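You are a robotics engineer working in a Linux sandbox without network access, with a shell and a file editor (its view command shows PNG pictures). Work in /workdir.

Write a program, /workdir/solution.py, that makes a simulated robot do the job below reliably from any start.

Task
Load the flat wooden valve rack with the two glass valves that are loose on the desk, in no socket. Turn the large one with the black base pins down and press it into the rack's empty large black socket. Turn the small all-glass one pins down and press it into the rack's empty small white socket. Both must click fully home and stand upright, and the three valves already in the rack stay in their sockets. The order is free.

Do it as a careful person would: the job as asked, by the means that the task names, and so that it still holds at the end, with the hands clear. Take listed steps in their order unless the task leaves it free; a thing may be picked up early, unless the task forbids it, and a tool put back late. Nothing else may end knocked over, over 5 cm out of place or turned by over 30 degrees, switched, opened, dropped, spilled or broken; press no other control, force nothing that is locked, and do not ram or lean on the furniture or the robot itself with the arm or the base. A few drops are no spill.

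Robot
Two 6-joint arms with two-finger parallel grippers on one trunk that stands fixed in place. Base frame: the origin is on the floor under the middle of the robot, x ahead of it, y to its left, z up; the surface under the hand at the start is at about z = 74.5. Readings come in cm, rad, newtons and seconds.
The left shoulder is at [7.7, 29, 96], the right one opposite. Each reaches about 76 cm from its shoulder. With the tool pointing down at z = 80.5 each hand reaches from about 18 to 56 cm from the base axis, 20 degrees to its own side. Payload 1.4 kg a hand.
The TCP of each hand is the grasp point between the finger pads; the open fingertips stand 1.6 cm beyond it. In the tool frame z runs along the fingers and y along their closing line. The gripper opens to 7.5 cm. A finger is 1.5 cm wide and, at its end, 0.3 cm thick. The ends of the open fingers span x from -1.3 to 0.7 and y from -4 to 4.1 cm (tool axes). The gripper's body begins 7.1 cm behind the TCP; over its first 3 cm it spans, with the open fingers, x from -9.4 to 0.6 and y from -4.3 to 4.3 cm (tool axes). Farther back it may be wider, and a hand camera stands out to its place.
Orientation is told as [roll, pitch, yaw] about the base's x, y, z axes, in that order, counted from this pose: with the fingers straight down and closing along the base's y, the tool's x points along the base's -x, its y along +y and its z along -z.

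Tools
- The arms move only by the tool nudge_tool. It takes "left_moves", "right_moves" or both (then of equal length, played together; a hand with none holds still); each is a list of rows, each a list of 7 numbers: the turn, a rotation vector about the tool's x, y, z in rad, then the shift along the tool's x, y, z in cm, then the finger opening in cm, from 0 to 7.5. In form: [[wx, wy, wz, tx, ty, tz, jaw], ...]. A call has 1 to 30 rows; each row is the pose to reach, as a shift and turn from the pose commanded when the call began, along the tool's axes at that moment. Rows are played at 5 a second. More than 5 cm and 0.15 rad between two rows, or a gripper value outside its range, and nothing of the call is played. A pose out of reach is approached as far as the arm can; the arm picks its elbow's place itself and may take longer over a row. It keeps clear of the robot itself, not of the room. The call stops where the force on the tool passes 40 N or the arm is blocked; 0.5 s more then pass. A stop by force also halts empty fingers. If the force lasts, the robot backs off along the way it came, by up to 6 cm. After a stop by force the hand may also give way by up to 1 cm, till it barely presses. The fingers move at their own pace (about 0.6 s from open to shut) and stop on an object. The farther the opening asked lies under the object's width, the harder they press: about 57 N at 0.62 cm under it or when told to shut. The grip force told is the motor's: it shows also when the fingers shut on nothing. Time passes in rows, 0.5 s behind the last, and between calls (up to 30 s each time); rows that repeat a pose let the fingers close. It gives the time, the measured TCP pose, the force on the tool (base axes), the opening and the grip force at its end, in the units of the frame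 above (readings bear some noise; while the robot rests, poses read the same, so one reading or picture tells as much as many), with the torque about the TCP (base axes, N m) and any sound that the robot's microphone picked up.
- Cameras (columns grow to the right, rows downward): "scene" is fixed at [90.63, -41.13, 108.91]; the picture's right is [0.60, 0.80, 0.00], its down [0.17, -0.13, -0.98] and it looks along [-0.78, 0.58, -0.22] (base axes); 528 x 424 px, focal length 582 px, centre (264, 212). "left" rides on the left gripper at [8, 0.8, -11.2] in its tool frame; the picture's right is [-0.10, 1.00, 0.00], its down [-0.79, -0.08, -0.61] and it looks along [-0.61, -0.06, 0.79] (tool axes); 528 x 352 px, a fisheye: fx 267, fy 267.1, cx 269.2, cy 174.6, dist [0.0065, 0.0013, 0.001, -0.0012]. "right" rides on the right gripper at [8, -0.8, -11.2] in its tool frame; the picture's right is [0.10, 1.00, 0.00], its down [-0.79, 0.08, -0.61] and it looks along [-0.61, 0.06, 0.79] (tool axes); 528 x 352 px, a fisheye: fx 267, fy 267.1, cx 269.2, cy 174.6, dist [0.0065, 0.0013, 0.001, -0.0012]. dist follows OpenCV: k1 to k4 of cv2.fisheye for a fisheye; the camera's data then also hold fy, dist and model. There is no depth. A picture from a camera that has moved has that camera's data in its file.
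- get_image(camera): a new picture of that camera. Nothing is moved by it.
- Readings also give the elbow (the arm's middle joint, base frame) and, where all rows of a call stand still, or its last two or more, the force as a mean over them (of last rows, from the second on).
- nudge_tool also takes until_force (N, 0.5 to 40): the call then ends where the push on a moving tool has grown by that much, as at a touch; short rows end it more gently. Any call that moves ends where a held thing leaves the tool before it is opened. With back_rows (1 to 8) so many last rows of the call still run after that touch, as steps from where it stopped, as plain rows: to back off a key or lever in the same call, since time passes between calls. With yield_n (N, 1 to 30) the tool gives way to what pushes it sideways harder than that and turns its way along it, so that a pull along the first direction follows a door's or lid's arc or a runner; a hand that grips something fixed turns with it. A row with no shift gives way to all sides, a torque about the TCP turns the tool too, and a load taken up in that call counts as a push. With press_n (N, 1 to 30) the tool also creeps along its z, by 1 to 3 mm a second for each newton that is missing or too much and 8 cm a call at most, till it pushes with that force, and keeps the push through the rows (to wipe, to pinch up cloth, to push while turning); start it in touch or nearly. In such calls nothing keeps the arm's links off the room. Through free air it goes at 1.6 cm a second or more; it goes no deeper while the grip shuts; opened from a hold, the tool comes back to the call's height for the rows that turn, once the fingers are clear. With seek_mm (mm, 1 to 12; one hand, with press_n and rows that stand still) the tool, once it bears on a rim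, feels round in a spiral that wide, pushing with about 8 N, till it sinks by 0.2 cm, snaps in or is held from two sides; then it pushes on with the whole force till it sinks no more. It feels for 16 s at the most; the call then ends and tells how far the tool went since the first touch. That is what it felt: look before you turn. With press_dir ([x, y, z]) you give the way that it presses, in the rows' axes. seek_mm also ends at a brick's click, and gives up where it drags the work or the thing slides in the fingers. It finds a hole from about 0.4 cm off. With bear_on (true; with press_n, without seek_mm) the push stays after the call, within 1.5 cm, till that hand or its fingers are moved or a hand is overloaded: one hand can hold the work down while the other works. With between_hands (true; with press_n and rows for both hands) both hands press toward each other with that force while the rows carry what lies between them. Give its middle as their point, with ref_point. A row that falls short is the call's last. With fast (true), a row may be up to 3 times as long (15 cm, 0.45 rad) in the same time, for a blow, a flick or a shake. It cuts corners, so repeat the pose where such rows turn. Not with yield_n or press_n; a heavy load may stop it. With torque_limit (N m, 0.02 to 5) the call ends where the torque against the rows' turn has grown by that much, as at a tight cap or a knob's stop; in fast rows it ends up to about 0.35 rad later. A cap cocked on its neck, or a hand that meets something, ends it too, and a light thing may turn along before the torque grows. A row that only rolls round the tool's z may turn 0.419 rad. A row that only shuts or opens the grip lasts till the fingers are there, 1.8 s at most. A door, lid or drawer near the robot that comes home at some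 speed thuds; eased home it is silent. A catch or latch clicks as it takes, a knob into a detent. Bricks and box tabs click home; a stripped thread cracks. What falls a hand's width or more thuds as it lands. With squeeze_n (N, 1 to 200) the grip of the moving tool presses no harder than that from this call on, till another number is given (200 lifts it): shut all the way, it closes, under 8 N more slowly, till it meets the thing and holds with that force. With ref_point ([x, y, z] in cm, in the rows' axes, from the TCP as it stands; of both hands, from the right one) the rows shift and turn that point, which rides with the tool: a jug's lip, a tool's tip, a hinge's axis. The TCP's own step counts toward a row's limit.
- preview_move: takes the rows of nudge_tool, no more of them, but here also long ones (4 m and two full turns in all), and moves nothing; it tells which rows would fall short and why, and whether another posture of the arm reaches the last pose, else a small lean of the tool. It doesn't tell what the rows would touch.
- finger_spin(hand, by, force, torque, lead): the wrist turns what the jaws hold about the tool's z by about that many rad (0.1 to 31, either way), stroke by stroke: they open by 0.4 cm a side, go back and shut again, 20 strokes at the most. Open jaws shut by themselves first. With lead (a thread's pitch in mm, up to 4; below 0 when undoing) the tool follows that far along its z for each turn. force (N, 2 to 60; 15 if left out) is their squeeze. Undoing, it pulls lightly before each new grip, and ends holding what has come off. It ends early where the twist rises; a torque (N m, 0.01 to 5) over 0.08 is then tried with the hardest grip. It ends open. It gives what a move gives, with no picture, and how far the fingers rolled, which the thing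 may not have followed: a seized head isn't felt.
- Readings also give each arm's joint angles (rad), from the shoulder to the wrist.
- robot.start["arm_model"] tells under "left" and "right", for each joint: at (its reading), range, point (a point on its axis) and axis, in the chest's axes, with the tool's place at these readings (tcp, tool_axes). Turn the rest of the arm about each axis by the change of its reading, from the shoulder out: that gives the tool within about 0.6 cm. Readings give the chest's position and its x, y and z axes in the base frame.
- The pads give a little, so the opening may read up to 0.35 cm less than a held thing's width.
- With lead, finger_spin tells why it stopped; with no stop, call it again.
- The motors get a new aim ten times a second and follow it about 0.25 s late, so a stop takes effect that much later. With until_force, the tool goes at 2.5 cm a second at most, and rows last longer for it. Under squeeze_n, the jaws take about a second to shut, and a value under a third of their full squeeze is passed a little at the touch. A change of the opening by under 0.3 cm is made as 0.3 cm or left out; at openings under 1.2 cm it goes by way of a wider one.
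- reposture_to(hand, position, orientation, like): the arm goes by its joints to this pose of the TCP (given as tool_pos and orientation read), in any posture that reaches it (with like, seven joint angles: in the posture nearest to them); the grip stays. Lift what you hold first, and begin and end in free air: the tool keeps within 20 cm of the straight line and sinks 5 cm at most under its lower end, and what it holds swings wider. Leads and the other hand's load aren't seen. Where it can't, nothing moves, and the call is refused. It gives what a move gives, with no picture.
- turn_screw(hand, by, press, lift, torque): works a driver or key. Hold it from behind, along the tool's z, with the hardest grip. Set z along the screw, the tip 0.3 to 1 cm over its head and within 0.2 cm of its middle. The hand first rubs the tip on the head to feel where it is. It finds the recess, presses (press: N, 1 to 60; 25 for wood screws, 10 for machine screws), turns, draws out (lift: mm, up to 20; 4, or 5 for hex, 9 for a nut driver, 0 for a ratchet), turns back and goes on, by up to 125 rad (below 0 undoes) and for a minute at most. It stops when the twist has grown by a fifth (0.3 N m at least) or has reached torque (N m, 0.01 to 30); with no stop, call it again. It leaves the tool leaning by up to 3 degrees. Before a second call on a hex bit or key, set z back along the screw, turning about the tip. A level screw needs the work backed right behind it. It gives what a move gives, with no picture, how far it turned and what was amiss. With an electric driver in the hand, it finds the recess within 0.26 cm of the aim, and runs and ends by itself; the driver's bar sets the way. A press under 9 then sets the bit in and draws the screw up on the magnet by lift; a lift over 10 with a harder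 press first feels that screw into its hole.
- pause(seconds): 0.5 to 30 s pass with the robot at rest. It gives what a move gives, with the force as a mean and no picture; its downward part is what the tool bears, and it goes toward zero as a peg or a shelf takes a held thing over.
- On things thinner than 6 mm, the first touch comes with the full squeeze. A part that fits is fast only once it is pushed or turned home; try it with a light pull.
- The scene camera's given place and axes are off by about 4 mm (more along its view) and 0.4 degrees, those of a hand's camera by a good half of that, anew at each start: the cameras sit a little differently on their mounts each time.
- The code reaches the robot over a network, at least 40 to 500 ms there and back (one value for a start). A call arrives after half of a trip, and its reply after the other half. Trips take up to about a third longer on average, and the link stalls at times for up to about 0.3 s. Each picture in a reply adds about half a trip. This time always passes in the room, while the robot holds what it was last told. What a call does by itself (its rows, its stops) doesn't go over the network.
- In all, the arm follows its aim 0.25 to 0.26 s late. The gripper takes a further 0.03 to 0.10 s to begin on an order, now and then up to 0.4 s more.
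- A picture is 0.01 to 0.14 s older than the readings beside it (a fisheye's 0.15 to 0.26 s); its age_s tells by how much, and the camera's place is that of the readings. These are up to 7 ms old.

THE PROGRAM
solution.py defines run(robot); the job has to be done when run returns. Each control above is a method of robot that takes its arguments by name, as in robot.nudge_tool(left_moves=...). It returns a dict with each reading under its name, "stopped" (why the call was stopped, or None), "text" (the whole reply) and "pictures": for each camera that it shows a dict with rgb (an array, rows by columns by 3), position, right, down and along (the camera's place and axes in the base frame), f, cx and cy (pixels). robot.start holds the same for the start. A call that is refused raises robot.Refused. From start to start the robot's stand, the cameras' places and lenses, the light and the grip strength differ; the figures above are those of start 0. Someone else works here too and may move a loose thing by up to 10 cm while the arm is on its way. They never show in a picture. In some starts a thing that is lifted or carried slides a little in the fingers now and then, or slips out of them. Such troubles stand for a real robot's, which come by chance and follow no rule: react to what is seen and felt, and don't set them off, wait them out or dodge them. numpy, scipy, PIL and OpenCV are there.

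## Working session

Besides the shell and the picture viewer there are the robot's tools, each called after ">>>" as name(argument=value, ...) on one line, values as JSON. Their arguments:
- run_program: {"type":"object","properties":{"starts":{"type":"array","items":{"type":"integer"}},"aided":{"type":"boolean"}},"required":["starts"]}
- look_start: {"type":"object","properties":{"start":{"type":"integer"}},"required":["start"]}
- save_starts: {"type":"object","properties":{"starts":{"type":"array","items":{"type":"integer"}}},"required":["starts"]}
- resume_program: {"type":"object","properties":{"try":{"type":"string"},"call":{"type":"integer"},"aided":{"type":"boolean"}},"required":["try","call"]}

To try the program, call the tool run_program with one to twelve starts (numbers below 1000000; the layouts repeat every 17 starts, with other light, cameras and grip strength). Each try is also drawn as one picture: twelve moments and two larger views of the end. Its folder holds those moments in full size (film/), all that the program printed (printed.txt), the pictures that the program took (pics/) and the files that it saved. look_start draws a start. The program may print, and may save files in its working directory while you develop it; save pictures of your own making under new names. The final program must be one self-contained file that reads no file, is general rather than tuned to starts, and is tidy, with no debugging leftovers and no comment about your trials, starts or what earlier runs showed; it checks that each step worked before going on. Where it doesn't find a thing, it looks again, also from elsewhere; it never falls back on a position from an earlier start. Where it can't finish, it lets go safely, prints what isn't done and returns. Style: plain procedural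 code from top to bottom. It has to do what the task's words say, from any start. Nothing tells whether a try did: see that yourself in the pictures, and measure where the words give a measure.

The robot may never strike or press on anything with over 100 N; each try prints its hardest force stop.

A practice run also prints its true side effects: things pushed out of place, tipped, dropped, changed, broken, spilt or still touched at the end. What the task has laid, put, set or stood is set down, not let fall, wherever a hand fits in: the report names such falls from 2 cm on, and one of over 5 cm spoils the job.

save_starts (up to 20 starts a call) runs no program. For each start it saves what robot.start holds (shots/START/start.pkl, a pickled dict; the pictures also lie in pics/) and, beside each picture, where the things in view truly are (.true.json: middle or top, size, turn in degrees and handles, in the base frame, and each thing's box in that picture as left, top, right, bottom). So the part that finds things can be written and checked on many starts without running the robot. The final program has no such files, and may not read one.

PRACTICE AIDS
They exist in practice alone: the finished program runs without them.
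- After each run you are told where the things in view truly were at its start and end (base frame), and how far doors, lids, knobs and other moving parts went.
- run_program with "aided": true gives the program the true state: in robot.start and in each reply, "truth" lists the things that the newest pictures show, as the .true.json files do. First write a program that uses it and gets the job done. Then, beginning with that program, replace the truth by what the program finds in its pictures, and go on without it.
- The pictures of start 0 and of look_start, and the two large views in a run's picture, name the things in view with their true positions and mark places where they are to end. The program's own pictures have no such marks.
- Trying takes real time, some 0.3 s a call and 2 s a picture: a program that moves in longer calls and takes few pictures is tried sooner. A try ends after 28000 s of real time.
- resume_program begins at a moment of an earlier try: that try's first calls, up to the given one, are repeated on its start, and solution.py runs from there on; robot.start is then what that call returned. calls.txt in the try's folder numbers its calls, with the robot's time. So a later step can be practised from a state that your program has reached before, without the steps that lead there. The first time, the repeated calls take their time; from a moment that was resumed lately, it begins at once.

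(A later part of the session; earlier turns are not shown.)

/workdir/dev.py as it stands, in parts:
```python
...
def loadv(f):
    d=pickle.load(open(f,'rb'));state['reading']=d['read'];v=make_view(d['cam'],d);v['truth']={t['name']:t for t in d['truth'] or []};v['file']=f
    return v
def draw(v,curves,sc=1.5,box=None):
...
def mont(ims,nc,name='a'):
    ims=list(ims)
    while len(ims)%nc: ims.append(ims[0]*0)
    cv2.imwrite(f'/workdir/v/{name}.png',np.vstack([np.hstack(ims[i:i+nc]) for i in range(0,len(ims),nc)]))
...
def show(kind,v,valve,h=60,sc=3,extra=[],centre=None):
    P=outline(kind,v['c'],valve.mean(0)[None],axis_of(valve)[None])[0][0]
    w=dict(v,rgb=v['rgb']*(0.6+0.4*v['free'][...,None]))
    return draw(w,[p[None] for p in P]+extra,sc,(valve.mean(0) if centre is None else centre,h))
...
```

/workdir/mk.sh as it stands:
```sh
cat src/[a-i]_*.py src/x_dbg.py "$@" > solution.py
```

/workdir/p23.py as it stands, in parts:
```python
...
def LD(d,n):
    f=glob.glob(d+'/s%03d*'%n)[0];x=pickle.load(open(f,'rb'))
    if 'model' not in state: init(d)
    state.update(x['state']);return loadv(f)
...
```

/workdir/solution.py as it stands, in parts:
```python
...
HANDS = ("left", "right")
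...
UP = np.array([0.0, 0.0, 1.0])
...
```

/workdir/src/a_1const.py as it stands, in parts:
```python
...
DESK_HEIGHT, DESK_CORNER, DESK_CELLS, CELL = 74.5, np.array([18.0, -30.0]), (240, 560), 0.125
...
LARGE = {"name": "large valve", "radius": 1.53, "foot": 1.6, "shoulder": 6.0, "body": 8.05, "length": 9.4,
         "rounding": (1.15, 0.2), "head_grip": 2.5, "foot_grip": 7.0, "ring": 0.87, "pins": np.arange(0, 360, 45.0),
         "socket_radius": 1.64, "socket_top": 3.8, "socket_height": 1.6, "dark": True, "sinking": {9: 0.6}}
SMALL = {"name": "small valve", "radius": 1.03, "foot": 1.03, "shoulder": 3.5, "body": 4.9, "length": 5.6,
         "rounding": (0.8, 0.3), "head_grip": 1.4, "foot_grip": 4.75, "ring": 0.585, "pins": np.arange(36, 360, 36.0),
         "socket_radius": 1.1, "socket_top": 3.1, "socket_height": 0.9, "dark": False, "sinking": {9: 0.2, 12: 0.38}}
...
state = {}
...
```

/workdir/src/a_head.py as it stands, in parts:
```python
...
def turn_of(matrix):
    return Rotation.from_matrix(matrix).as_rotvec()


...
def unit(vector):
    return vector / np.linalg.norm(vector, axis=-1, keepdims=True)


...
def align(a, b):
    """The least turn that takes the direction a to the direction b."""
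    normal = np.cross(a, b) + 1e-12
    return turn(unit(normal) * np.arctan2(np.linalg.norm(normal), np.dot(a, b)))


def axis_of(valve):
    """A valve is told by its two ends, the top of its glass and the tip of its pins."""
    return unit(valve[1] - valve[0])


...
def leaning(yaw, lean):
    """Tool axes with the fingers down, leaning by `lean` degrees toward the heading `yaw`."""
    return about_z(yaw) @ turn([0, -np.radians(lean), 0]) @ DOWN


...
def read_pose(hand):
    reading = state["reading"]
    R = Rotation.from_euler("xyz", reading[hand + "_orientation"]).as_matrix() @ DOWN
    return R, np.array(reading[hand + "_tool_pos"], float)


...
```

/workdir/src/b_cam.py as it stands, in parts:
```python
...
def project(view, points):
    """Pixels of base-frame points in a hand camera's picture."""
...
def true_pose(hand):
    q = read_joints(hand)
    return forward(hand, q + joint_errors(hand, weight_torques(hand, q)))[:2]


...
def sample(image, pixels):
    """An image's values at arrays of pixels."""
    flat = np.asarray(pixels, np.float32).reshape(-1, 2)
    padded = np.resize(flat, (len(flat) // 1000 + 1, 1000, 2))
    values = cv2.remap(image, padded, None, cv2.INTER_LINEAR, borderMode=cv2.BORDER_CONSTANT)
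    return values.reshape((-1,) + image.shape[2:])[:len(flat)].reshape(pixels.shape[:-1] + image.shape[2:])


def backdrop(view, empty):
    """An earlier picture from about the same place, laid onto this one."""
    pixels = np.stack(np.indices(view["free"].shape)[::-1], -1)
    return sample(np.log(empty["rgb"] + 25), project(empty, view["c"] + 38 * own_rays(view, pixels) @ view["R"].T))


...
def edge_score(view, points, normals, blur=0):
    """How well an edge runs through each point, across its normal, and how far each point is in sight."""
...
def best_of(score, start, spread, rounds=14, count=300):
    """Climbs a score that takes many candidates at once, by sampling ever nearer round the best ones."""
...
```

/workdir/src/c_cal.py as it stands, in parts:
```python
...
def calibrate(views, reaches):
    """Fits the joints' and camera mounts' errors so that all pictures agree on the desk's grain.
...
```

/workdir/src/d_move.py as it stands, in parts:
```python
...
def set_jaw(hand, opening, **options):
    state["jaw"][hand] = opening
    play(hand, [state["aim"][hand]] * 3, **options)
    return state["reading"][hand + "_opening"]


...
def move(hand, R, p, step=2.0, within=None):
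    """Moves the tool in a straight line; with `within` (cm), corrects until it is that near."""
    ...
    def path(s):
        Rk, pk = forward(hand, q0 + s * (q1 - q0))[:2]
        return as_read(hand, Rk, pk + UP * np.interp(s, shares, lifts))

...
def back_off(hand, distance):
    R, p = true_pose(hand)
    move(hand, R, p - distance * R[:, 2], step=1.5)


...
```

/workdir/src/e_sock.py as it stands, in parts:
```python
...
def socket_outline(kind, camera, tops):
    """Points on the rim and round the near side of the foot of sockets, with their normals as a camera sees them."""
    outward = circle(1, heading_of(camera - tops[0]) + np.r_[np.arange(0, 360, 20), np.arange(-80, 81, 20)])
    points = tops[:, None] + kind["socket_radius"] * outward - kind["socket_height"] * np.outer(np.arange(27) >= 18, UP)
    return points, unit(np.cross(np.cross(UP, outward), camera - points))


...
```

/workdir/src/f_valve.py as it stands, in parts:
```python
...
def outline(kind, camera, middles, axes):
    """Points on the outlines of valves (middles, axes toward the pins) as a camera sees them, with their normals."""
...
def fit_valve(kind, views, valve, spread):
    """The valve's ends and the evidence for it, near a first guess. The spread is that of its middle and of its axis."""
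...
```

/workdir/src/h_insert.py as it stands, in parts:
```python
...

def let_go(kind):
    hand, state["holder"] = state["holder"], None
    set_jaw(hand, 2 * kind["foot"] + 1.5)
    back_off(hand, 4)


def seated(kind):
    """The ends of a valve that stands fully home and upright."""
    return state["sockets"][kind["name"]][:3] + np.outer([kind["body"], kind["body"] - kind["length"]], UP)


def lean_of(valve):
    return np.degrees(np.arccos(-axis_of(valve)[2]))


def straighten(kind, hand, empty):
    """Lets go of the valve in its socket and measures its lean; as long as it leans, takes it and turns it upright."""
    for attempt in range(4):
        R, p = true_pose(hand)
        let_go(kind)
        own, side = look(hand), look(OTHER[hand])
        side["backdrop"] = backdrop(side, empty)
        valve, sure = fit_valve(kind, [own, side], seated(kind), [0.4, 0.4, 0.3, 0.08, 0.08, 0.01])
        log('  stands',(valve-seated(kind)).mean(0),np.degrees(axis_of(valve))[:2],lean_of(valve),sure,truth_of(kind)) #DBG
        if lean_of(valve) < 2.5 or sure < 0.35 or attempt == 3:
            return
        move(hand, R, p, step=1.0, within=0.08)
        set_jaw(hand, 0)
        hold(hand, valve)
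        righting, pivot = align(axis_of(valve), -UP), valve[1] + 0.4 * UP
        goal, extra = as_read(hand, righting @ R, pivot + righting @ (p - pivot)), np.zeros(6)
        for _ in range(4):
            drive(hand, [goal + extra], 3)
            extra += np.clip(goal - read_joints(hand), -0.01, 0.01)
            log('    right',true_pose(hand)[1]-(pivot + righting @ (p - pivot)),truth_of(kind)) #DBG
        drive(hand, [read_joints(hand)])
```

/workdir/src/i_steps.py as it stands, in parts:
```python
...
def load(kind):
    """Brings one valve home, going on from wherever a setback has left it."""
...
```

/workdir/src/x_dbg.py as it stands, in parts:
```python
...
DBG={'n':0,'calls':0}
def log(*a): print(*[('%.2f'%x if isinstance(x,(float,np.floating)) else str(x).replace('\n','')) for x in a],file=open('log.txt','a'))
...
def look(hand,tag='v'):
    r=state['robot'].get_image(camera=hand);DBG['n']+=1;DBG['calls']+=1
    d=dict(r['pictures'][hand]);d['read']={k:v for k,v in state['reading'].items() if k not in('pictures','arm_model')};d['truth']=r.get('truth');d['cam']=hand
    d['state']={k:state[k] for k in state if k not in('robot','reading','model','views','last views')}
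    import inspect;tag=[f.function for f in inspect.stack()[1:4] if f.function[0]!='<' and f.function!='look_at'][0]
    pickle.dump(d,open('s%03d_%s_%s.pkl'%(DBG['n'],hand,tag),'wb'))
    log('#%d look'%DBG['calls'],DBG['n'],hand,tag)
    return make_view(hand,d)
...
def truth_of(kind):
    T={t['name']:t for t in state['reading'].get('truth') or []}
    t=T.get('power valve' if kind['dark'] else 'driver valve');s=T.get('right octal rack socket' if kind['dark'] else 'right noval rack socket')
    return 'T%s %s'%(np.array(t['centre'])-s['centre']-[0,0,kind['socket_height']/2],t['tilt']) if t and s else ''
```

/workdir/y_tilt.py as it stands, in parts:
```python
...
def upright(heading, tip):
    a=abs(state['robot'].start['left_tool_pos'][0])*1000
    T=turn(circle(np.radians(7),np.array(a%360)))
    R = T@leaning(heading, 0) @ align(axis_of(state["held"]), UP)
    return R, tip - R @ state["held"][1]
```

```bash
cd /workdir; cat > p26.py <<'EOF'
from p23 import *
def cases2(pats):
  for d in sorted(sum([glob.glob('runs/%s*'%p) for p in pats],[])):
    N=sorted(int(os.path.basename(f)[1:4]) for f in glob.glob(d+'/s*straighten*'))[::2]
    for n in N:
        m=max(int(os.path.basename(f)[1:4]) for f in glob.glob(d+'/s*_insert.pkl') if int(os.path.basename(f)[1:4])<n)
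        state.clear();e=LD(d,m);own=LD(d,n);side=LD(d,n+1);k=LARGE if state['kind']['dark'] else SMALL
        side['backdrop']=backdrop(side,e)
        T={**own['truth'],**side['truth']}
        t=T.get('power valve' if k['dark'] else 'driver valve');S=T['right octal rack socket' if k['dark'] else 'right noval rack socket']
        yield d,n,k,own,side,np.array(t['centre'])-S['centre']-[0,0,k['socket_height']/2],t['tilt']
if __name__=='__main__':
  ims=[]
  for d,n,k,own,side,tc,tt in cases2(sys.argv[1:]):
    V,sure=fit_valve(k,[own,side],seated(k),[0.4, 0.4, 0.3, 0.08, 0.08, 0.01])
    W,s2=fit_valve(k,[own,{a:b for a,b in side.items() if a!='backdrop' and a[0]!='edges'}],seated(k)+[0,5.5,0],[0.4, 0.4, 0.3, 0.08, 0.08, 0.01])
    print(d[5:],n,-np.degrees(axis_of(V))[:2].round(1),tc,tt,'%.2f'%sure,'nb',-np.degrees(axis_of(W))[:2].round(1),'%.2f'%s2)
    ims+=[show(k,own,V,55,3),show(k,side,V,55,3)]
  mont(ims[:12],4)
EOF
python p26.py 032
```

```text
032_start0 31 [4.2 1.1] [0.3  0.1  2.25] 8 0.58 nb [-1.  0.] 0.59
032_start0 33 [1.3 0.8] [0.1  0.   2.25] 3 0.53 nb [-1.3  0.1] 0.53
032_start1 28 [-0.1  8.1] [0.1  0.3  2.25] 7 0.47 nb [-2.4  0.4] 0.45
032_start1 30 [ 0.  -0.3] [ 0.1  -0.1   2.25] 3 0.48 nb [-0.9  0.3] 0.46
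032_start2 28 [-8.7 -6.3] [-0.2  -0.2   2.25] 7 0.57 nb [-2.7 -0.5] 0.52
032_start2 30 [ 0.9 -0.2] [0.2  0.   2.25] 4 0.52 nb [-2.7 -0.2] 0.52
```

View /workdir/v/a.png

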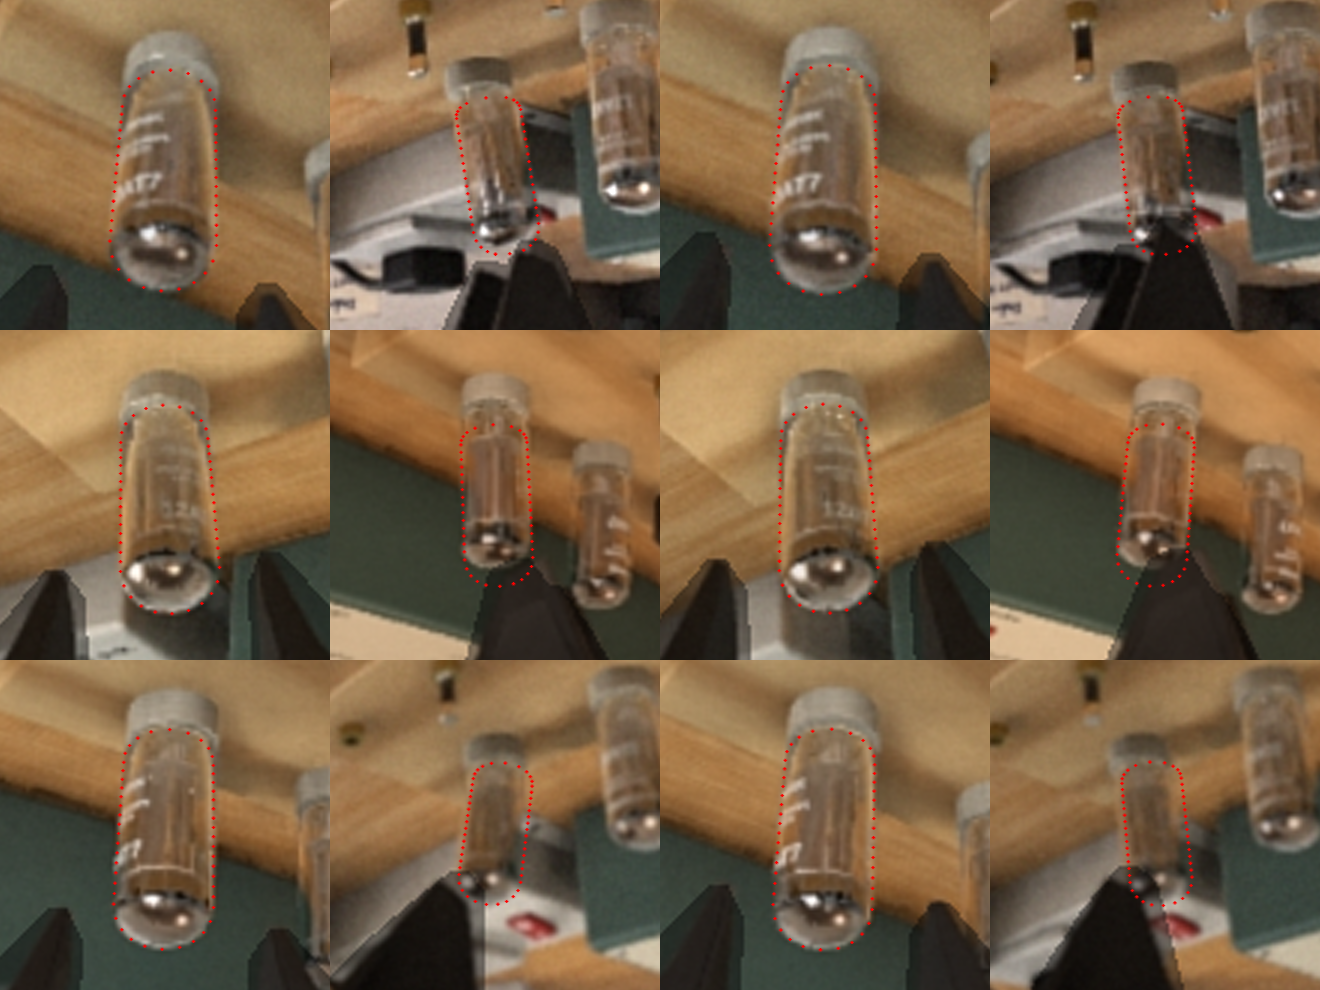

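```bash
cd /workdir; cat > p27.py <<'EOF'
from p26 import *
def lean2(k,views,start):
    N,M,S=[],[],[]
    for v in views:
        V,s=fit_valve(k,[v],start,[0.4,0.4,0.3,0.08,0.08,0.01])
        n=unit(np.cross(*(V-v['c'])));N.append(n);S.append(s)
    a=np.cross(*N);a=a/a[2]
    return np.degrees(a[:2]).round(1),np.round(S,2),np.degrees(np.array(N)[:,2]).round(1)
for d,n,k,own,side,tc,tt in cases2(sys.argv[1:]):
    raw={a:b for a,b in side.items() if a!='backdrop' and a[0]!='edges'}
    print(d[5:],n,tc,tt,*lean2(k,[own,side],seated(k)),'raw',lean2(k,[own,raw],seated(k))[0],'nb',*lean2(k,[own,raw],seated(k)+[0,5.5,0]))
EOF
python p27.py 032
```

```text
032_start0 31 [0.3  0.1  2.25] 8 [4.5 0.6] [0.65 0.57] [ 1.8 -3.4] raw [6.1 1.5] nb [-1.3 -0.7] [0.58 0.53] [-0.7  1.3]
032_start0 33 [0.1  0.   2.25] 3 [0.8 0.2] [0.62 0.55] [ 0.2 -0.7] raw [2.5 1.2] nb [-1.7 -0. ] [0.51 0.56] [-1.3  0.9]
032_start1 28 [0.1  0.3  2.25] 7 [1.7 6.5] [0.57 0.53] [-6.3 -3.4] raw [0.3 7.4] nb [-2.4  0.2] [0.64 0.36] [ 0.6 -2. ]
032_start1 30 [ 0.1  -0.1   2.25] 3 [ 0.5 -2.6] [0.54 0.58] [1.9 2.3] raw [-0.4 -2. ] nb [-1.8 -0.5] [0.64 0.4 ] [ 0.8 -1.1]
032_start2 28 [-0.2  -0.2   2.25] 7 [-5.3 -4. ] [0.67 0.51] [0.3 6.6] raw [-7.  -5.2] nb [-2.9 -0.4] [0.46 0.56] [-1.9  1.8]
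032_start2 30 [0.2  0.   2.25] 4 [4.2 2.7] [0.66 0.4 ] [ 0.2 -4.7] raw [-5.3 -3.9] nb [-2.9 -0.7] [0.48 0.53] [-1.8  2.1]
```

```bash
cd /workdir; cat > p28.py <<'EOF'
from p26 import *
import copy
def lean2(k,views,start):
    N,M,S=[],[],[]
    for v in views:
        V,s=fit_valve(k,[v],start,[0.4,0.4,0.3,0.08,0.08,0.01])
        n=unit(np.cross(*(V-v['c'])));N.append(n);S.append(s)
    a=np.cross(*N);a=a/a[2]
    return np.degrees(a[:2]).round(1),np.round(S,2),np.degrees(np.array(N)[:,2]).round(1)
for d,n,k,own,side,tc,tt in cases2(sys.argv[1:]):
    raw={a:b for a,b in side.items() if a!='backdrop' and a[0]!='edges'}
    print(d[5:],n,tc,tt,own['truth'].get('spare preamp valve',{}).get('tilt'),own['hand'],np.degrees(own['q']).round(),np.degrees(raw['q']).round())
    keep=copy.deepcopy({a:state[a] for a in state})
    S=[loadv(f) for f in sorted(glob.glob(d+'/s*survey*'))[:14]]
    R0=[v['R'].copy() for v in(own,raw)];c0=[v['c'].copy() for v in(own,raw)]
    e0=copy.deepcopy(state['errors'])
    sh=calibrate(S+[own,raw],(10,6))
    print('  shared',sh[-2:],[np.degrees(turn_of(v['R']@R.T)).round(2) for v,R in zip((own,raw),R0)],[(v['c']-c).round(2) for v,c in zip((own,raw),c0)])
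    print('  play',np.degrees(own['play']),np.degrees(raw['play']))
    print('  nb',*lean2(k,[own,raw],seated(k)+[0,5.5,0]),'valve',lean2(k,[own,raw],seated(k))[0])
EOF
python p28.py 032
```

```text
032_start0 31 [0.3  0.1  2.25] 8 0 right [27. 54. 56. 47. 90. -1.] [ 36.  21. 123. -24.  84.  -7.]
  shared [0 0] [array([-0.  , -0.04,  0.  ]), array([-0.04, -0.02,  0.  ])] [array([-0.02,  0.02,  0.03]), array([-0.05,  0.02, -0.  ])]
  play [0. 0. 0. 0. 0. 0.] [0. 0. 0. 0. 0. 0.]
  nb [-1.4 -0.6] [0.59 0.53] [-0.7  1.2] valve [5.9 1.5]
032_start0 33 [0.1  0.   2.25] 3 0 right [27. 47. 71. 35. 91. -0.] [ 36.  21. 123. -24.  84.  -7.]
  shared [0 0] [array([-0.  , -0.03,  0.  ]), array([-0.04, -0.02,  0.  ])] [array([-0.02,  0.02,  0.02]), array([-0.05,  0.02, -0.  ])]
  play [0. 0. 0. 0. 0. 0.] [0. 0. 0. 0. 0. 0.]
  nb [-1.8  0.2] [0.51 0.55] [-1.5  0.8] valve [2.5 1.3]
032_start1 28 [0.1  0.3  2.25] 7 0 left [25. 45. 74. 34. 80. -3.] [ 34.  20. 113.  -7.  83.  -5.]
  shared [114   0] [array([ 0.08,  0.09, -0.19]), array([0.02, 0.01, 0.02])] [array([-0.04,  0.03,  0.  ]), array([-0.  ,  0.01, -0.01])]
  play [ 0.04 -0.    0.01  0.07 -0.03 -0.13] [0. 0. 0. 0. 0. 0.]
  nb [-2.4  0.2] [0.64 0.36] [ 0.6 -2. ] valve [0.6 7.2]
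032_start1 30 [ 0.1  -0.1   2.25] 3 0 left [29. 50. 64. 43. 88. -3.] [ 34.  20. 113.  -7.  83.  -5.]
  shared [149   0] [array([ 0.12,  0.1 , -0.15]), array([ 0.02,  0.  , -0.  ])] [array([ 0.03,  0.15, -0.  ]), array([0.02, 0.02, 0.  ])]
  play [-0.06 -0.    0.01  0.07 -0.02 -0.17] [0. 0. 0. 0. 0. 0.]
  nb [-1.8 -0.6] [0.65 0.4 ] [ 0.9 -1.1] valve [-0.4 -2. ]
032_start2 28 [-0.2  -0.2   2.25] 7 0 right [30. 36. 96.  6. 88.  1.] [ 29.  13. 118.  -0.  81.  -6.]
  shared [ 0 24] [array([ 0.04,  0.  , -0.02]), array([ 0.05, -0.16, -0.02])] [array([-0.02,  0.03,  0.01]), array([0.04, 0.03, 0.01])]
  play [0. 0. 0. 0. 0. 0.] [-0.    0.   -0.   -0.02  0.04 -0.06]
  nb [-2.9 -0.5] [0.46 0.57] [-1.8  1.8] valve [-7.  -5.3]
032_start2 30 [0.2  0.   2.25] 4 0 right [31. 46. 74. 30. 89.  1.] [ 29.  13. 118.  -0.  81.  -6.]
  shared [ 0 24] [array([ 0.02,  0.01, -0.01]), array([ 0.09, -0.15, -0.02])] [array([-0.01,  0.04, -0.  ]), array([0.03, 0.06, 0.01])]
  play [0. 0. 0. 0. 0. 0.] [-0.01  0.   -0.   -0.02  0.04 -0.09]
  nb [-3.  -0.9] [0.48 0.53] [-1.7  2.3] valve [-5.5 -3.9]
```

```bash
cd /workdir; cat > p29.py <<'EOF'
from p26 import *
ims=[]
for d,n,k,own,side,tc,tt in list(cases2(sys.argv[1:]))[1::2]:
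    raw={a:b for a,b in side.items() if a!='backdrop' and a[0]!='edges'}
    for v in (own,raw):
        V,s=fit_valve(k,[v],seated(k)+[0,5.5,0],[0.4,0.4,0.3,0.001,0.001,0.001])
        ims.append(show(k,dict(v,free=v['free']*0+1),V,46,5))
mont(ims,3)
EOF
python p29.py 032
```

```text
(no output)
```

View /workdir/v/a.png

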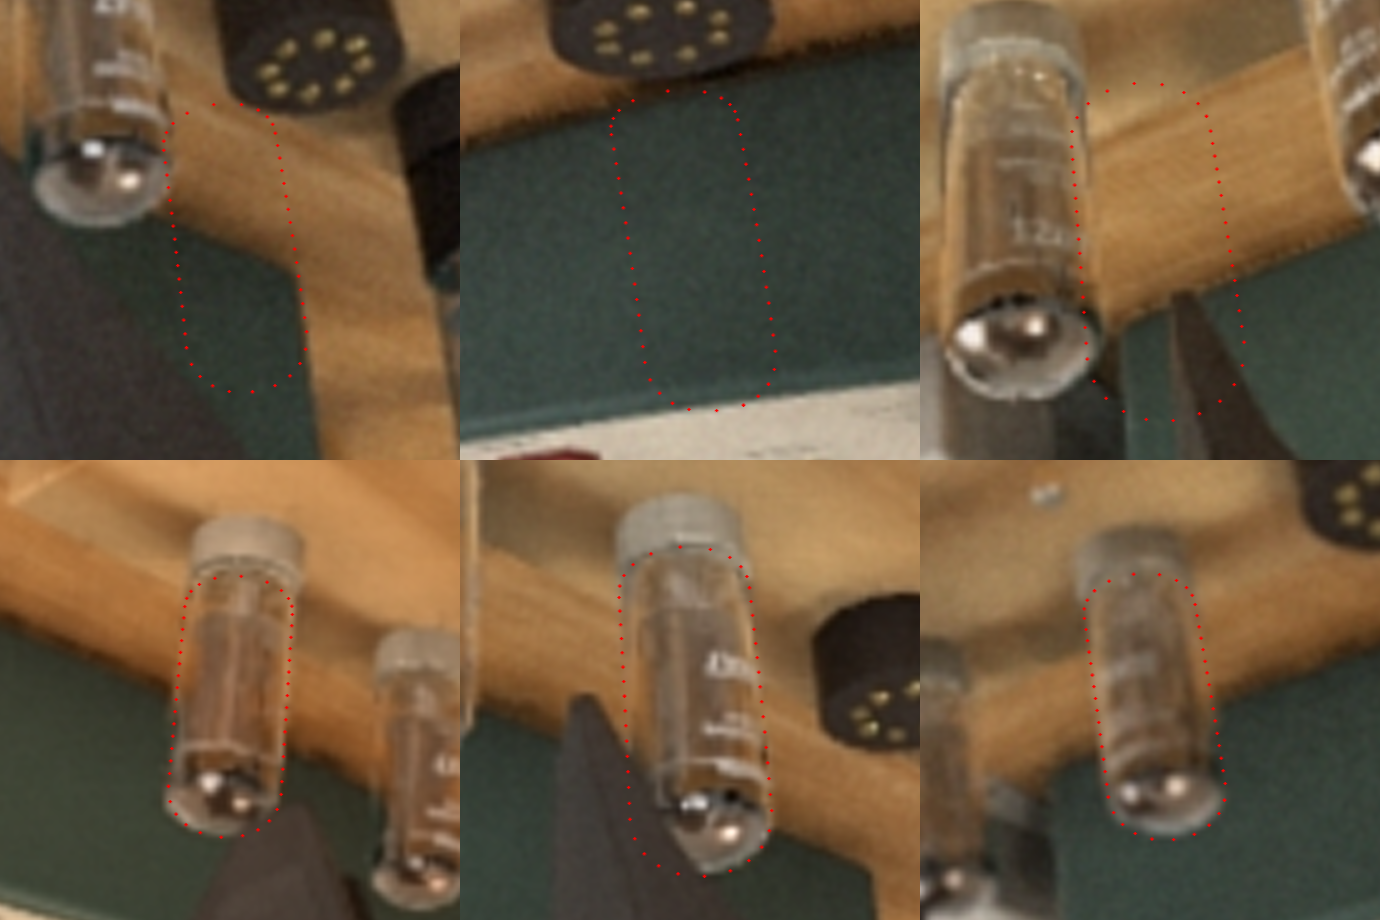

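```bash
cd /workdir; cat > p30.py <<'EOF'
from p26 import *
def fit_seated(kind,views,socket,w,ws=1):
    def score(ch,blur):
        total=0
        for i,view in enumerate(views):
            tops=socket+ch[:,2+3*i:5+3*i]
            axes=unit(np.c_[-ch[:,:2],-np.ones(len(ch))])
            mid=tops-axes*(kind['body']-kind['length']/2+0.05)
            a,seen=edge_score(view,*outline(kind,view['c'],mid,axes),blur)
            b,_=edge_score(view,*socket_outline(kind,view['c'],tops),blur)
            total=total+(a*w).sum(1)/(w.sum())+ws*b.mean(1)
        return total-0.006*((ch/spread)**2).sum(1)
    spread=np.r_[0.08,0.08,[0.3]*3*len(views)]
    rough=best_of(lambda c:score(c,1.5),np.zeros(len(spread)),spread,rounds=8,count=600)[0]
    c,s=best_of(lambda c:score(c,0),rough,0.3*spread,rounds=12,count=400)
    return np.degrees(c[:2]).round(1)
ALL=np.r_[np.ones(41),np.zeros(9)];TOP=np.r_[np.ones(3),np.zeros(13),np.ones(3),np.zeros(13),np.ones(9),np.zeros(9)]
if __name__=='__main__':
 for d,n,k,own,side,tc,tt in cases2(sys.argv[1:]):
    raw={a:b for a,b in side.items() if a!='backdrop' and a[0]!='edges'}
    s=state['sockets'][k['name']][:3]
    print(d[5:],n,tc,tt,*[fit_seated(k,[own,raw],s,w) for w in(ALL,TOP)],'nb',*[fit_seated(k,[own,raw],s+[0,5.5,0],w) for w in(ALL,TOP)])
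EOF
python p30.py 032
```

```text
032_start0 31 [0.3  0.1  2.25] 8 [7.2 2.4] [7.8 3. ] nb [-1.  -0.6] [-0.3 -0.8]
032_start0 33 [0.1  0.   2.25] 3 [1.6 0.3] [3.  1.4] nb [-1.8 -0.4] [-0.4 -0.2]
032_start1 28 [0.1  0.3  2.25] 7 [0.4 8. ] [0.8 7.6] nb [-1.7  0.2] [-1.8  0.4]
032_start1 30 [ 0.1  -0.1   2.25] 3 [ 1.5 -0.9] [ 1.6 -0.6] nb [-1.7 -0.3] [-1.8 -0.4]
032_start2 28 [-0.2  -0.2   2.25] 7 [-6.1 -5.8] [-5.4 -5.8] nb [-2.3 -0.6] [-2.  -0.4]
032_start2 30 [0.2  0.   2.25] 4 [2.2 0.2] [4.9 1.7] nb [-0.7 -0. ] [-0.  -0.4]
```

```bash
cd /workdir; cat > p31.py <<'EOF'
from p26 import *
def measure(kind,views,socket,w):
    height=kind['body']+kind['socket_height']+0.05
    whole=dict(kind,shoulder=kind['body'],foot=kind['socket_radius'],body=height,length=height,rounding=(kind['rounding'][0],0.05))
    ends=socket+np.outer([kind['body'],kind['body']-height],UP)
    side=np.r_[np.ones(3),w*np.ones(10),np.ones(3)]
    fits=[fit_valve(whole,[dict(v,sight=np.r_[side,side,np.ones(18)])],ends,[0.3,0.3,0.3,0.08,0.08,0.01]) for v in views]
    a=np.cross(*[np.cross(*(V-v['c'])) for (V,s),v in zip(fits,views)])
    return np.degrees(a[:2]/a[2]).round(1),np.round([s for V,s in fits],2)
if __name__=='__main__':
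 for d,n,k,own,side,tc,tt in cases2(sys.argv[1:]):
    raw={a:b for a,b in side.items() if a!='backdrop' and a[0]!='edges'}
    s=state['sockets'][k['name']][:3]
    print(d[5:],n,tc[:2],tt,*[x for w in(1,0.3,0) for x in measure(k,[own,raw],s,w)],'nb',*[measure(k,[own,raw],s+[0,5.5,0],w)[0] for w in(1,0.3,0)])
EOF
python p31.py 032
```

```text
032_start0 31 [0.3 0.1] 8 [7.  2.3] [0.65 0.53] [6.7 2.4] [0.65 0.56] [6.7 2.6] [0.58 0.49] nb [-0.9 -0.3] [-0.5  0. ] [-0.3  0.1]
032_start0 33 [0.1 0. ] 3 [2.6 0.9] [0.65 0.56] [2.5 1. ] [0.68 0.56] [2.6 1. ] [0.59 0.51] nb [ 0.4 -0.9] [-1.1  0.2] [-0.5  0.4]
032_start1 28 [0.1 0.3] 7 [2.  6.7] [0.6  0.59] [1.6 6.3] [0.59 0.64] [1.4 6. ] [0.53 0.6 ] nb [-1.   0.4] [-0.8  0.6] [-0.8  0.5]
032_start1 30 [ 0.1 -0.1] 3 [ 1.4 -0.9] [0.59 0.62] [ 1.3 -1.2] [0.62 0.64] [ 1.4 -1.2] [0.6  0.58] nb [-1.4 -0.1] [-0.8 -0.2] [-0.4 -0.2]
032_start2 28 [-0.2 -0.2] 7 [-4.5 -4.7] [0.67 0.45] [-4.4 -4.3] [0.71 0.49] [-4.2 -4.3] [0.62 0.5 ] nb [-1.6  0.1] [-1.1  0.2] [-0.9  0.3]
032_start2 30 [0.2 0. ] 4 [3.5 0.8] [0.68 0.45] [ 1.7 -0.4] [0.69 0.46] [ 1.8 -0.4] [0.62 0.47] nb [-0.4 -0.4] [ 0.1 -0.2] [ 0.3 -0.3]
```

```bash
cd /workdir; python - <<'EOF'
s=open('src/h_insert.py').read()
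i=s.index('def let_go(kind):')
s=s[:i]+'''def let_go(kind):
    hand, state["holder"] = state["holder"], None
    set_jaw(hand, 2 * kind["foot"] + 1.5)
    back_off(hand, 5)


def seated_axis(kind, views):
    """The upward axis of a valve in its socket, from the sideways leans in two pictures; None if it isn't seen there.
    The valve and its socket are fitted as one body."""
    height = kind["body"] + kind["socket_height"]
    whole = dict(kind, shoulder=kind["body"], foot=kind["socket_radius"], body=height, length=height,
                 rounding=(kind["rounding"][0], 0.05))
    ends = state["sockets"][kind["name"]][:3] + np.outer([kind["body"], -kind["socket_height"]], UP)
    fits = [fit_valve(whole, [view], ends, [0.3, 0.3, 0.3, 0.08, 0.08, 0.01]) for view in views]
    axis = unit(np.cross(*[np.cross(*(fit[0] - view["c"])) for fit, view in zip(fits, views)]))
    log('  stands',np.degrees(axis*np.sign(axis[2]))[:2],*[f[1] for f in fits],*[(f[0]-ends).mean(0) for f in fits],truth_of(kind)) #DBG
    return axis * np.sign(axis[2]) if min(sure for _, sure in fits) > 0.35 else None


def straighten(kind, hand):
    """Lets go of the valve in its socket; as long as it leans, takes it again and turns it upright."""
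    socket = state["sockets"][kind["name"]][:3]
    for _ in range(3):
        R, p = true_pose(hand)
        let_go(kind)
        axis = seated_axis(kind, [look(either) for either in HANDS])
        if axis is None or np.degrees(np.arccos(axis[2])) < 2:
            return
        move(hand, R, p, step=1.0, within=0.08)
        set_jaw(hand, 0)
        state["holder"], righting = hand, align(axis, UP)
        move(hand, righting @ R, socket + righting @ (p - socket), step=0.3, within=0.1)
    let_go(kind)


'''
open('src/h_insert.py','w').write(s)
s=open('src/i_steps.py').read()
s=s.replace("straighten(kind, hand, empty)","straighten(kind, hand)")
open('src/i_steps.py','w').write(s)
EOF
grep -n "pick" runs/030_start14/log.txt runs/030_start16/log.txt runs/030_start15/log.txt| cut -c1-120; grep -A24 "pick .* foot 180 -62" runs/030_start14/log.txt | head -25 | sed 's/  */ /g' | cut -c1-220
```

```text
runs/030_start14/log.txt:38:pick -0.02 right foot 45 20
runs/030_start14/log.txt:96:pick -0.17 right foot 180 -62
runs/030_start14/log.txt:163:pick -0.16 right foot 180 -62
runs/030_start14/log.txt:230:pick -0.17 right foot 180 -62
runs/030_start14/log.txt:297:pick -0.16 right foot 180 -62
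runs/030_start14/log.txt:364:pick -0.17 right foot 180 -62
runs/030_start14/log.txt:395:pick -0.29 left foot 315 20
runs/030_start14/log.txt:455:pick -0.49 right foot 0 75
runs/030_start14/log.txt:502:pick -0.46 right foot 0 62
runs/030_start14/log.txt:558:pick -0.53 right foot 0 90
runs/030_start14/log.txt:621:pick -0.46 right foot 0 62
runs/030_start14/log.txt:679:pick -0.51 right foot 0 75
runs/030_start16/log.txt:38:pick -0.02 right foot 45 20
runs/030_start16/log.txt:98:pick -0.16 right foot 180 -62
runs/030_start16/log.txt:165:pick -0.16 right foot 180 -62
runs/030_start16/log.txt:232:pick -0.48 left head 180 -62
runs/030_start16/log.txt:331:pick -0.16 right foot 180 -62
runs/030_start16/log.txt:398:pick -0.48 left head 180 -62
runs/030_start16/log.txt:429:pick -0.29 right foot 30 20
runs/030_start16/log.txt:494:pick -0.43 right foot 180 -62
runs/030_start15/log.txt:37:pick -0.02 right foot 45 20
runs/030_start15/log.txt:95:pick -0.16 right foot 180 -62
runs/030_start15/log.txt:173:pick -0.29 right foot 30 20
runs/030_start15/log.txt:229:pick -0.42 right foot 0 90
pick -0.17 right foot 180 -62
#81 r t=224 [ 30.02 -36.12 100.42] F [1.8, -0.3, -1.4] j 7.49 ([32.8, 5.6, 76.1], 91)
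#82 r t=228 [28.35 -1.04 83.57] F [-1.8, -2.5, 0.3] j 7.49 ([32.8, 5.6, 76.1], 91)
#83 look 33 right reach_for
#84 r t=230 [25.08 8.34 83.6 ] F [-1.3, -4.9, -0.2] j 7.49 ([32.8, 5.6, 76.1], 91)
#85 look 34 right reach_for
#86 r t=232 [26.93 3.63 83.68] F [1.9, 6.1, -0.3] j 7.49 ([32.8, 5.6, 76.1], 91)
#87 look 35 right reach_for
 near [[-0.03 0.37 0.24] [-0.02 0.29 0.25]] 3 0.60 [32.39 5.89 75.87]
#88 r t=234 [28.29 4.23 80.3 ] F [-2.0, -3.4, 1.2] j 7.49 ([32.8, 5.6, 76.1], 91) right hand out of reach, approached as far as the arm can: row 5 (row 5: the arm would meet the robot's body; short by 0.6 cm and 0.0 rad)
#89 r t=235 [28.37 4.33 80.33] F [-1.8, -3.2, 1.2] j 7.49 ([32.8, 5.6, 76.1], 91)
#90 r t=236 [28.4 4.32 80.34] F [-1.4, -1.6, 0.5] j 7.49 ([32.8, 5.6, 76.1], 91)
#91 r t=237 [28.38 4.34 80.34] F [-1.2, -2.2, 0.1] j 7.49 ([32.8, 5.6, 76.1], 91)
#92 r t=239 [28.43 4.36 80.37] F [-1.6, -3.7, 0.9] j 7.49 ([32.8, 5.6, 76.1], 91)
#93 look 36 right reach_for
 near [[-0. -0.09 -0.13] [ 0.01 -0.06 -0.11]] 1 0.63 [32.36 5.8 75.97]
#94 r t=240 [28.6 4.39 80.19] F [-1.9, -3.4, 1.3] j 6.27 ([32.8, 5.6, 76.1], 91) right hand out of reach, approached as far as the arm can: row 3 (row 3: the arm would meet the robot's body; short by 1.3 cm and 0.0 rad)
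FAR [-1.79 8.03 -2.44 -6.11 -0.83 -1.84]
#95 r t=241 [28.61 4.4 80.19] F [-2.5, -3.0, 1.7] j 6.27 ([32.8, 5.6, 76.1], 91) right hand out of reach, approached as far as the arm can: row 1 (row 1: the arm would meet the robot's body; short by 0.8 cm and 0.0 rad)
FAR [-1.78 8.01 -2.4 -6.12 -0.83 -1.84]
#96 r t=242 [28.61 4.4 80.19] F [-1.3, -3.0, 0.9] j 6.27 ([32.8, 5.6, 76.1], 91) right hand out of reach, approached as far as the arm can: row 1 (row 1: the arm would meet the robot's body; short by 0.8 cm and 0.0 rad)
FAR [-1.78 8.01 -2.4 -6.12 -0.83 -1.84]
#97 r t=242 [28.62 4.4 80.19] F [-2.6, -2.6, 0.6] j 6.27 ([32.8, 5.6, 76.1], 91) right hand out of reach, approached as far as the arm can: row 1 (row 1: the arm would meet the robot's body; short by 0.9 cm and 0.0 rad)
FAR [-1.77 8. -2.38 -6.12 -0.83 -1.83]
#98 r t=243 [28.62 4.4 80.19] F [-2.8, -2.3, 1.0] j 6.27 ([32.8, 5.6, 76.1], 91) right hand out of reach, approached as far as the arm can: row 1 (row 1: the arm would meet the robot's body; short by 0.8 cm and 0.0 rad)
```

```bash
cd /workdir; cat > y_prev.py <<'EOF'

def run(robot):
    state.update(robot=robot, reading=robot.start, model=robot.start["arm_model"], desk=DESK_HEIGHT,
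                 chest=np.array(robot.start["chest position"]))
    R0,p0=read_pose('right')
    for R,p in((leaning(20,28),[34,4,77.]),(leaning(20,28),[28,4,77.]),(leaning(20,28),[70,4,77.])):
        r=robot.preview_move(right_moves=[[*map(float,turn_of(R0.T@R)),*map(float,R0.T@(p-p0)),7.5]])
        print({k:v for k,v in r.items() if k!='pictures'})
EOF
sh mk.sh y_prev.py; cat > p32.py <<'EOF'
from p23 import *
ims=[]
for d in ('runs/030_start15','runs/030_start16','runs/030_start14'):
  c=0
  for f in sorted(glob.glob(d+'/s*.pkl'))[:-1]:
    if 'start.pkl' in f: continue
    x=pickle.load(open(f,'rb'));t=[t for t in x['truth'] or [] if t['name']=='driver valve']
    if not t or not 80<t[0]['tilt']<100 or t[0]['centre'][2]>76: continue
    v=LD(d,int(os.path.basename(f)[1:4]));C=np.array(t[0]['centre']);dist=np.linalg.norm(C-v['c'])
    if dist<24 and c<8 and sample(v['free'],project(v,C[None]))[0]>.5:
        c+=1;print(f[5:],t[0]['centre'],t[0]['yaw'],'%.0f'%dist)
        ims.append(draw(v,[],2.4,(C,48)))
mont(ims,6)
EOF
python p32.py
```

```text
030_start15/s064_right_reach_for.pkl [34.2, -7.6, 75.5] -76.0 22
030_start15/s065_right_reach_for.pkl [34.2, -7.6, 75.5] -76.0 22
030_start15/s066_right_reach_for.pkl [34.2, -7.6, 75.5] -76.0 21
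030_start15/s067_right_reach_for.pkl [34.2, -7.6, 75.5] -76.0 17
030_start16/s141_right_reach_for.pkl [34.0, -7.7, 75.5] -78.0 24
030_start16/s142_right_reach_for.pkl [34.0, -7.7, 75.5] -78.0 23
030_start16/s143_right_reach_for.pkl [34.0, -7.7, 75.5] -78.0 23
030_start16/s144_right_reach_for.pkl [34.0, -7.7, 75.5] -78.0 20
030_start14/s161_right_reach_for.pkl [33.5, -5.6, 75.5] -115.0 20
030_start14/s162_right_reach_for.pkl [33.5, -5.6, 75.5] -115.0 20
030_start14/s163_right_reach_for.pkl [33.5, -5.6, 75.5] -115.0 20
030_start14/s164_right_reach_for.pkl [33.5, -5.6, 75.5] -115.0 16
```

>>> run_program(starts=[0], aided=true)

```text
start 0: the program ran to its end; ended at 1 s after 3 calls; force stops 0; side effects: none; picture: runs/033_start0/film.png
truly, at the start (base frame, cm): right octal rack socket middle [53.0, 5.0, 77.5], turned -90.0 degrees; right noval rack socket middle [53.5, -6.0, 77.1], turned -90.0 degrees; power valve middle [38.0, 2.0, 79.2], turned -90.0 degrees; driver valve middle [38.0, -12.0, 77.3], turned -90.0 degrees; spare rectifier valve middle [53.0, 11.0, 81.5], turned -90.0 degrees; spare power valve middle [53.0, 17.0, 81.7], turned -90.0 degrees; glass fuse middle [48.7, 1.0, 77.9], turned -90.0 degrees; blackened fuse middle [48.7, -3.5, 77.9], turned -90.0 degrees; valve rack middle [51.5, 5.0, 75.6], turned -90.0 degrees; spare preamp valve middle [53.5, -0.5, 79.8], turned -90.0 degrees; glass beaker middle [58.0, 25.5, 80.0], turned -90.0 degrees; valve type knob middle [66.1, 7.0, 82.9], turned to -0.0 degrees (shut -50.0, open 100.0); dummy load middle [55.7, -34.0, 78.1], turned -90.0 degrees; lid middle [62.5, 36.0, 85.3], turned -80.0 degrees; speaker plug middle [47.8, -42.0, 75.2], turned -177.0 degrees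; amplifier plug middle [65.5, -22.8, 79.3], turned -90.0 degrees
truly, at the end (base frame, cm): right octal rack socket middle [53.0, 5.0, 77.5], turned -90.0 degrees; right noval rack socket middle [53.5, -6.0, 77.1], turned -90.0 degrees; power valve middle [38.0, 2.0, 79.2], turned -90.0 degrees; driver valve middle [38.0, -12.0, 77.3], turned -90.0 degrees; spare rectifier valve middle [53.0, 11.0, 81.5], turned -90.0 degrees; spare power valve middle [53.0, 17.0, 81.7], turned -90.0 degrees; glass fuse middle [48.7, 1.0, 77.9], turned -90.0 degrees; blackened fuse middle [48.7, -3.5, 77.9], turned -90.0 degrees; valve rack middle [51.5, 5.0, 75.6], turned -90.0 degrees; spare preamp valve middle [53.5, -0.5, 79.8], turned -90.0 degrees; glass beaker middle [58.0, 25.5, 80.0], turned -90.0 degrees; valve type knob middle [66.1, 7.0, 82.9], turned to -0.0 degrees (shut -50.0, open 100.0); dummy load middle [55.7, -34.0, 78.1], turned -90.0 degrees; lid middle [62.5, 36.0, 85.3], turned -80.0 degrees; speaker plug middle [47.8, -42.0, 75.2], turned -177.0 degrees; amplifier plug middle [65.5, -22.8, 79.3], turned -90.0 degrees
truly, parts that move: valve type knob turns from -50 (shut) to 100 (open) degrees: -0 at the start, -0 to -0 on the way, -0 at the end
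 rad; no clear posture reaches the last pose from here)", 'right hand would fall short': "row 1 (row 1: the arm can't take that pose from this posture; short by 20.8 cm and 0.227 rad; no clear posture reaches the last pose from here)", 'truth': [{'name': 'right octal rack socket', 'centre': [53.0, 5.0, 77.5], 'size': [3.3, 3.3, 1.6], 'yaw': -90.0, 'tilt': 0, 'foot_top_z': [76.7, 78.3]}, {'name': 'right noval rack socket', 'centre': [53.5, -6.0, 77.1], 'size': [2.2, 2.2, 0.9], 'yaw': -90.0, 'tilt': 0, 'foot_top_z': [76.7, 77.6]}, {'name': 'power valve', 'centre': [38.0, 2.0, 79.2], 'size': [3.2, 3.2, 9.4], 'yaw': -90.0, 'tilt': 180, 'foot_top_z': [74.5, 83.9]}, {'name': 'driver valve', 'centre': [38.0, -12.0, 77.3], 'size': [2.1, 2.1, 5.6], 'yaw': -90.0, 'tilt': 180, 'foot_top_z': [74.5, 80.1]}, {'name': 'spare rectifier valve', 'centre': [53.0, 11.0, 81.5], 'size': [3.2, 3.2, 9.0], 'yaw': -90.0, 'tilt': 0, 'foot_top_z': [77.0, 86.0]}, {'name': 'spare power valve', 'centre': [53.0, 17.0, 81.7], 'size': [3.2, 3.2, 9.4], 'yaw': -90.0, 'tilt': 0, 'foot_top_z': [77.0, 86.4]}, {'name': 'glass fuse', 'centre': [48.7, 1.0, 77.9], 'size': [0.5, 0.5, 2.0], 'yaw': -90.0, 'tilt': 0, 'foot_top_z': [76.9, 78.9]}, {'name': 'blackened fuse', 'centre': [48.7, -3.5, 77.9], 'size': [0.5, 0.5, 2.0], 'yaw': -90.0, 'tilt': 0, 'foot_top_z': [76.9, 78.9]}, {'name': 'valve rack', 'centre': [51.5, 5.0, 75.6], 'size': [30.0, 9.0, 2.2], 'yaw': -90.0, 'tilt': 0, 'foot_top_z': [74.5, 76.7]}, {'name': 'spare preamp valve', 'centre': [53.5, -0.5, 79.8], 'size': [2.1, 2.1, 5.6], 'yaw': -90.0, 'tilt': 0, 'foot_top_z': [76.9, 82.6]}, {'name': 'glass beaker', 'centre': [58.0, 25.5, 80.0], 'size': [7.2, 7.0, 11.0], 'yaw': -90.0, 'tilt': 0, 'foot_top_z': [74.5, 85.5]}, {'name': 'valve type knob', 'centre': [66.1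, 7.0, 82.9], 'handles': [[66.1, 7.0, 83.1]], 'moves': 'turns', 'axis': [0.0, 0.0, -1.0], 'pivot': [66.1, 7.0, 82.0], 'now': -0.0, 'shut_open': [-50.0, 100.0]}, {'name': 'dummy load', 'centre': [55.7, -34.0, 78.1], 'size': [14.0, 8.5, 7.2], 'yaw': -90.0, 'tilt': 0, 'foot_top_z': [74.5, 81.7]}, {'name': 'lid', 'centre': [62.5, 36.0, 85.3], 'size': [2.6, 2.6, 1.6], 'yaw': -80.0, 'tilt': 0, 'foot_top_z': [84.5, 86.1]}, {'name': 'speaker plug', 'centre': [47.8, -42.0, 75.2], 'size': [1.3, 1.3, 7.0], 'yaw': -177.0, 'tilt': 90, 'foot_top_z': [74.5, 75.8]}, {'name': 'amplifier plug', 'centre': [65.5, -22.8, 79.3], 'size': [3.6, 4.0, 4.3], 'yaw': -90.0, 'tilt': 0, 'foot_top_z': [77.2, 81.5]}]}
```

```bash
cd /workdir; sed "s/'truth': .*//" runs/033_start0/printed.txt | cut -c1-700; python - <<'EOF'
import pickle
f=open('runs/030_start14/moves.pkl','rb')
while True:
    m=pickle.load(f)
    if 'out of reach' in m[3]['text']: print([k for k in m[3] if 'reach' in k or 'short' in k]);break
EOF
```

```text
{'stopped': None, 'text': 'right hand would fall short: row 1 (row 1: the arm would meet the other arm; short by 10.4 cm and 0.209 rad; no clear posture reaches the last pose from here; it does with the tool turned by [0.087, 0.227, 0.087] rad about the base axes)', 'right hand would fall short': 'row 1 (row 1: the arm would meet the other arm; short by 10.4 cm and 0.209 rad; no clear posture reaches the last pose from here; it does with the tool turned by [0.087, 0.227, 0.087] rad about the base axes)', 
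{'stopped': None, 'text': 'right hand would fall short: row 1 (row 1: the arm would meet the other arm; short by 10.9 cm and 0.209 rad; no clear posture reaches the last pose from here; it does with the tool turned by [0.175, 0.454, 0.175] rad about the base axes)', 'right hand would fall short': 'row 1 (row 1: the arm would meet the other arm; short by 10.9 cm and 0.209 rad; no clear posture reaches the last pose from here; it does with the tool turned by [0.175, 0.454, 0.175] rad about the base axes)', 
{'stopped': None, 'text': "right hand would fall short: row 1 (row 1: the arm can't take that pose from this posture; short by 20.8 cm and 0.227 rad; no clear posture reaches the last pose from here)", 'right hand would fall short': "row 1 (row 1: the arm can't take that pose from this posture; short by 20.8 cm and 0.227 rad; no clear posture reaches the last pose from here)", 
['right hand out of reach, approached as far as the arm can']
```

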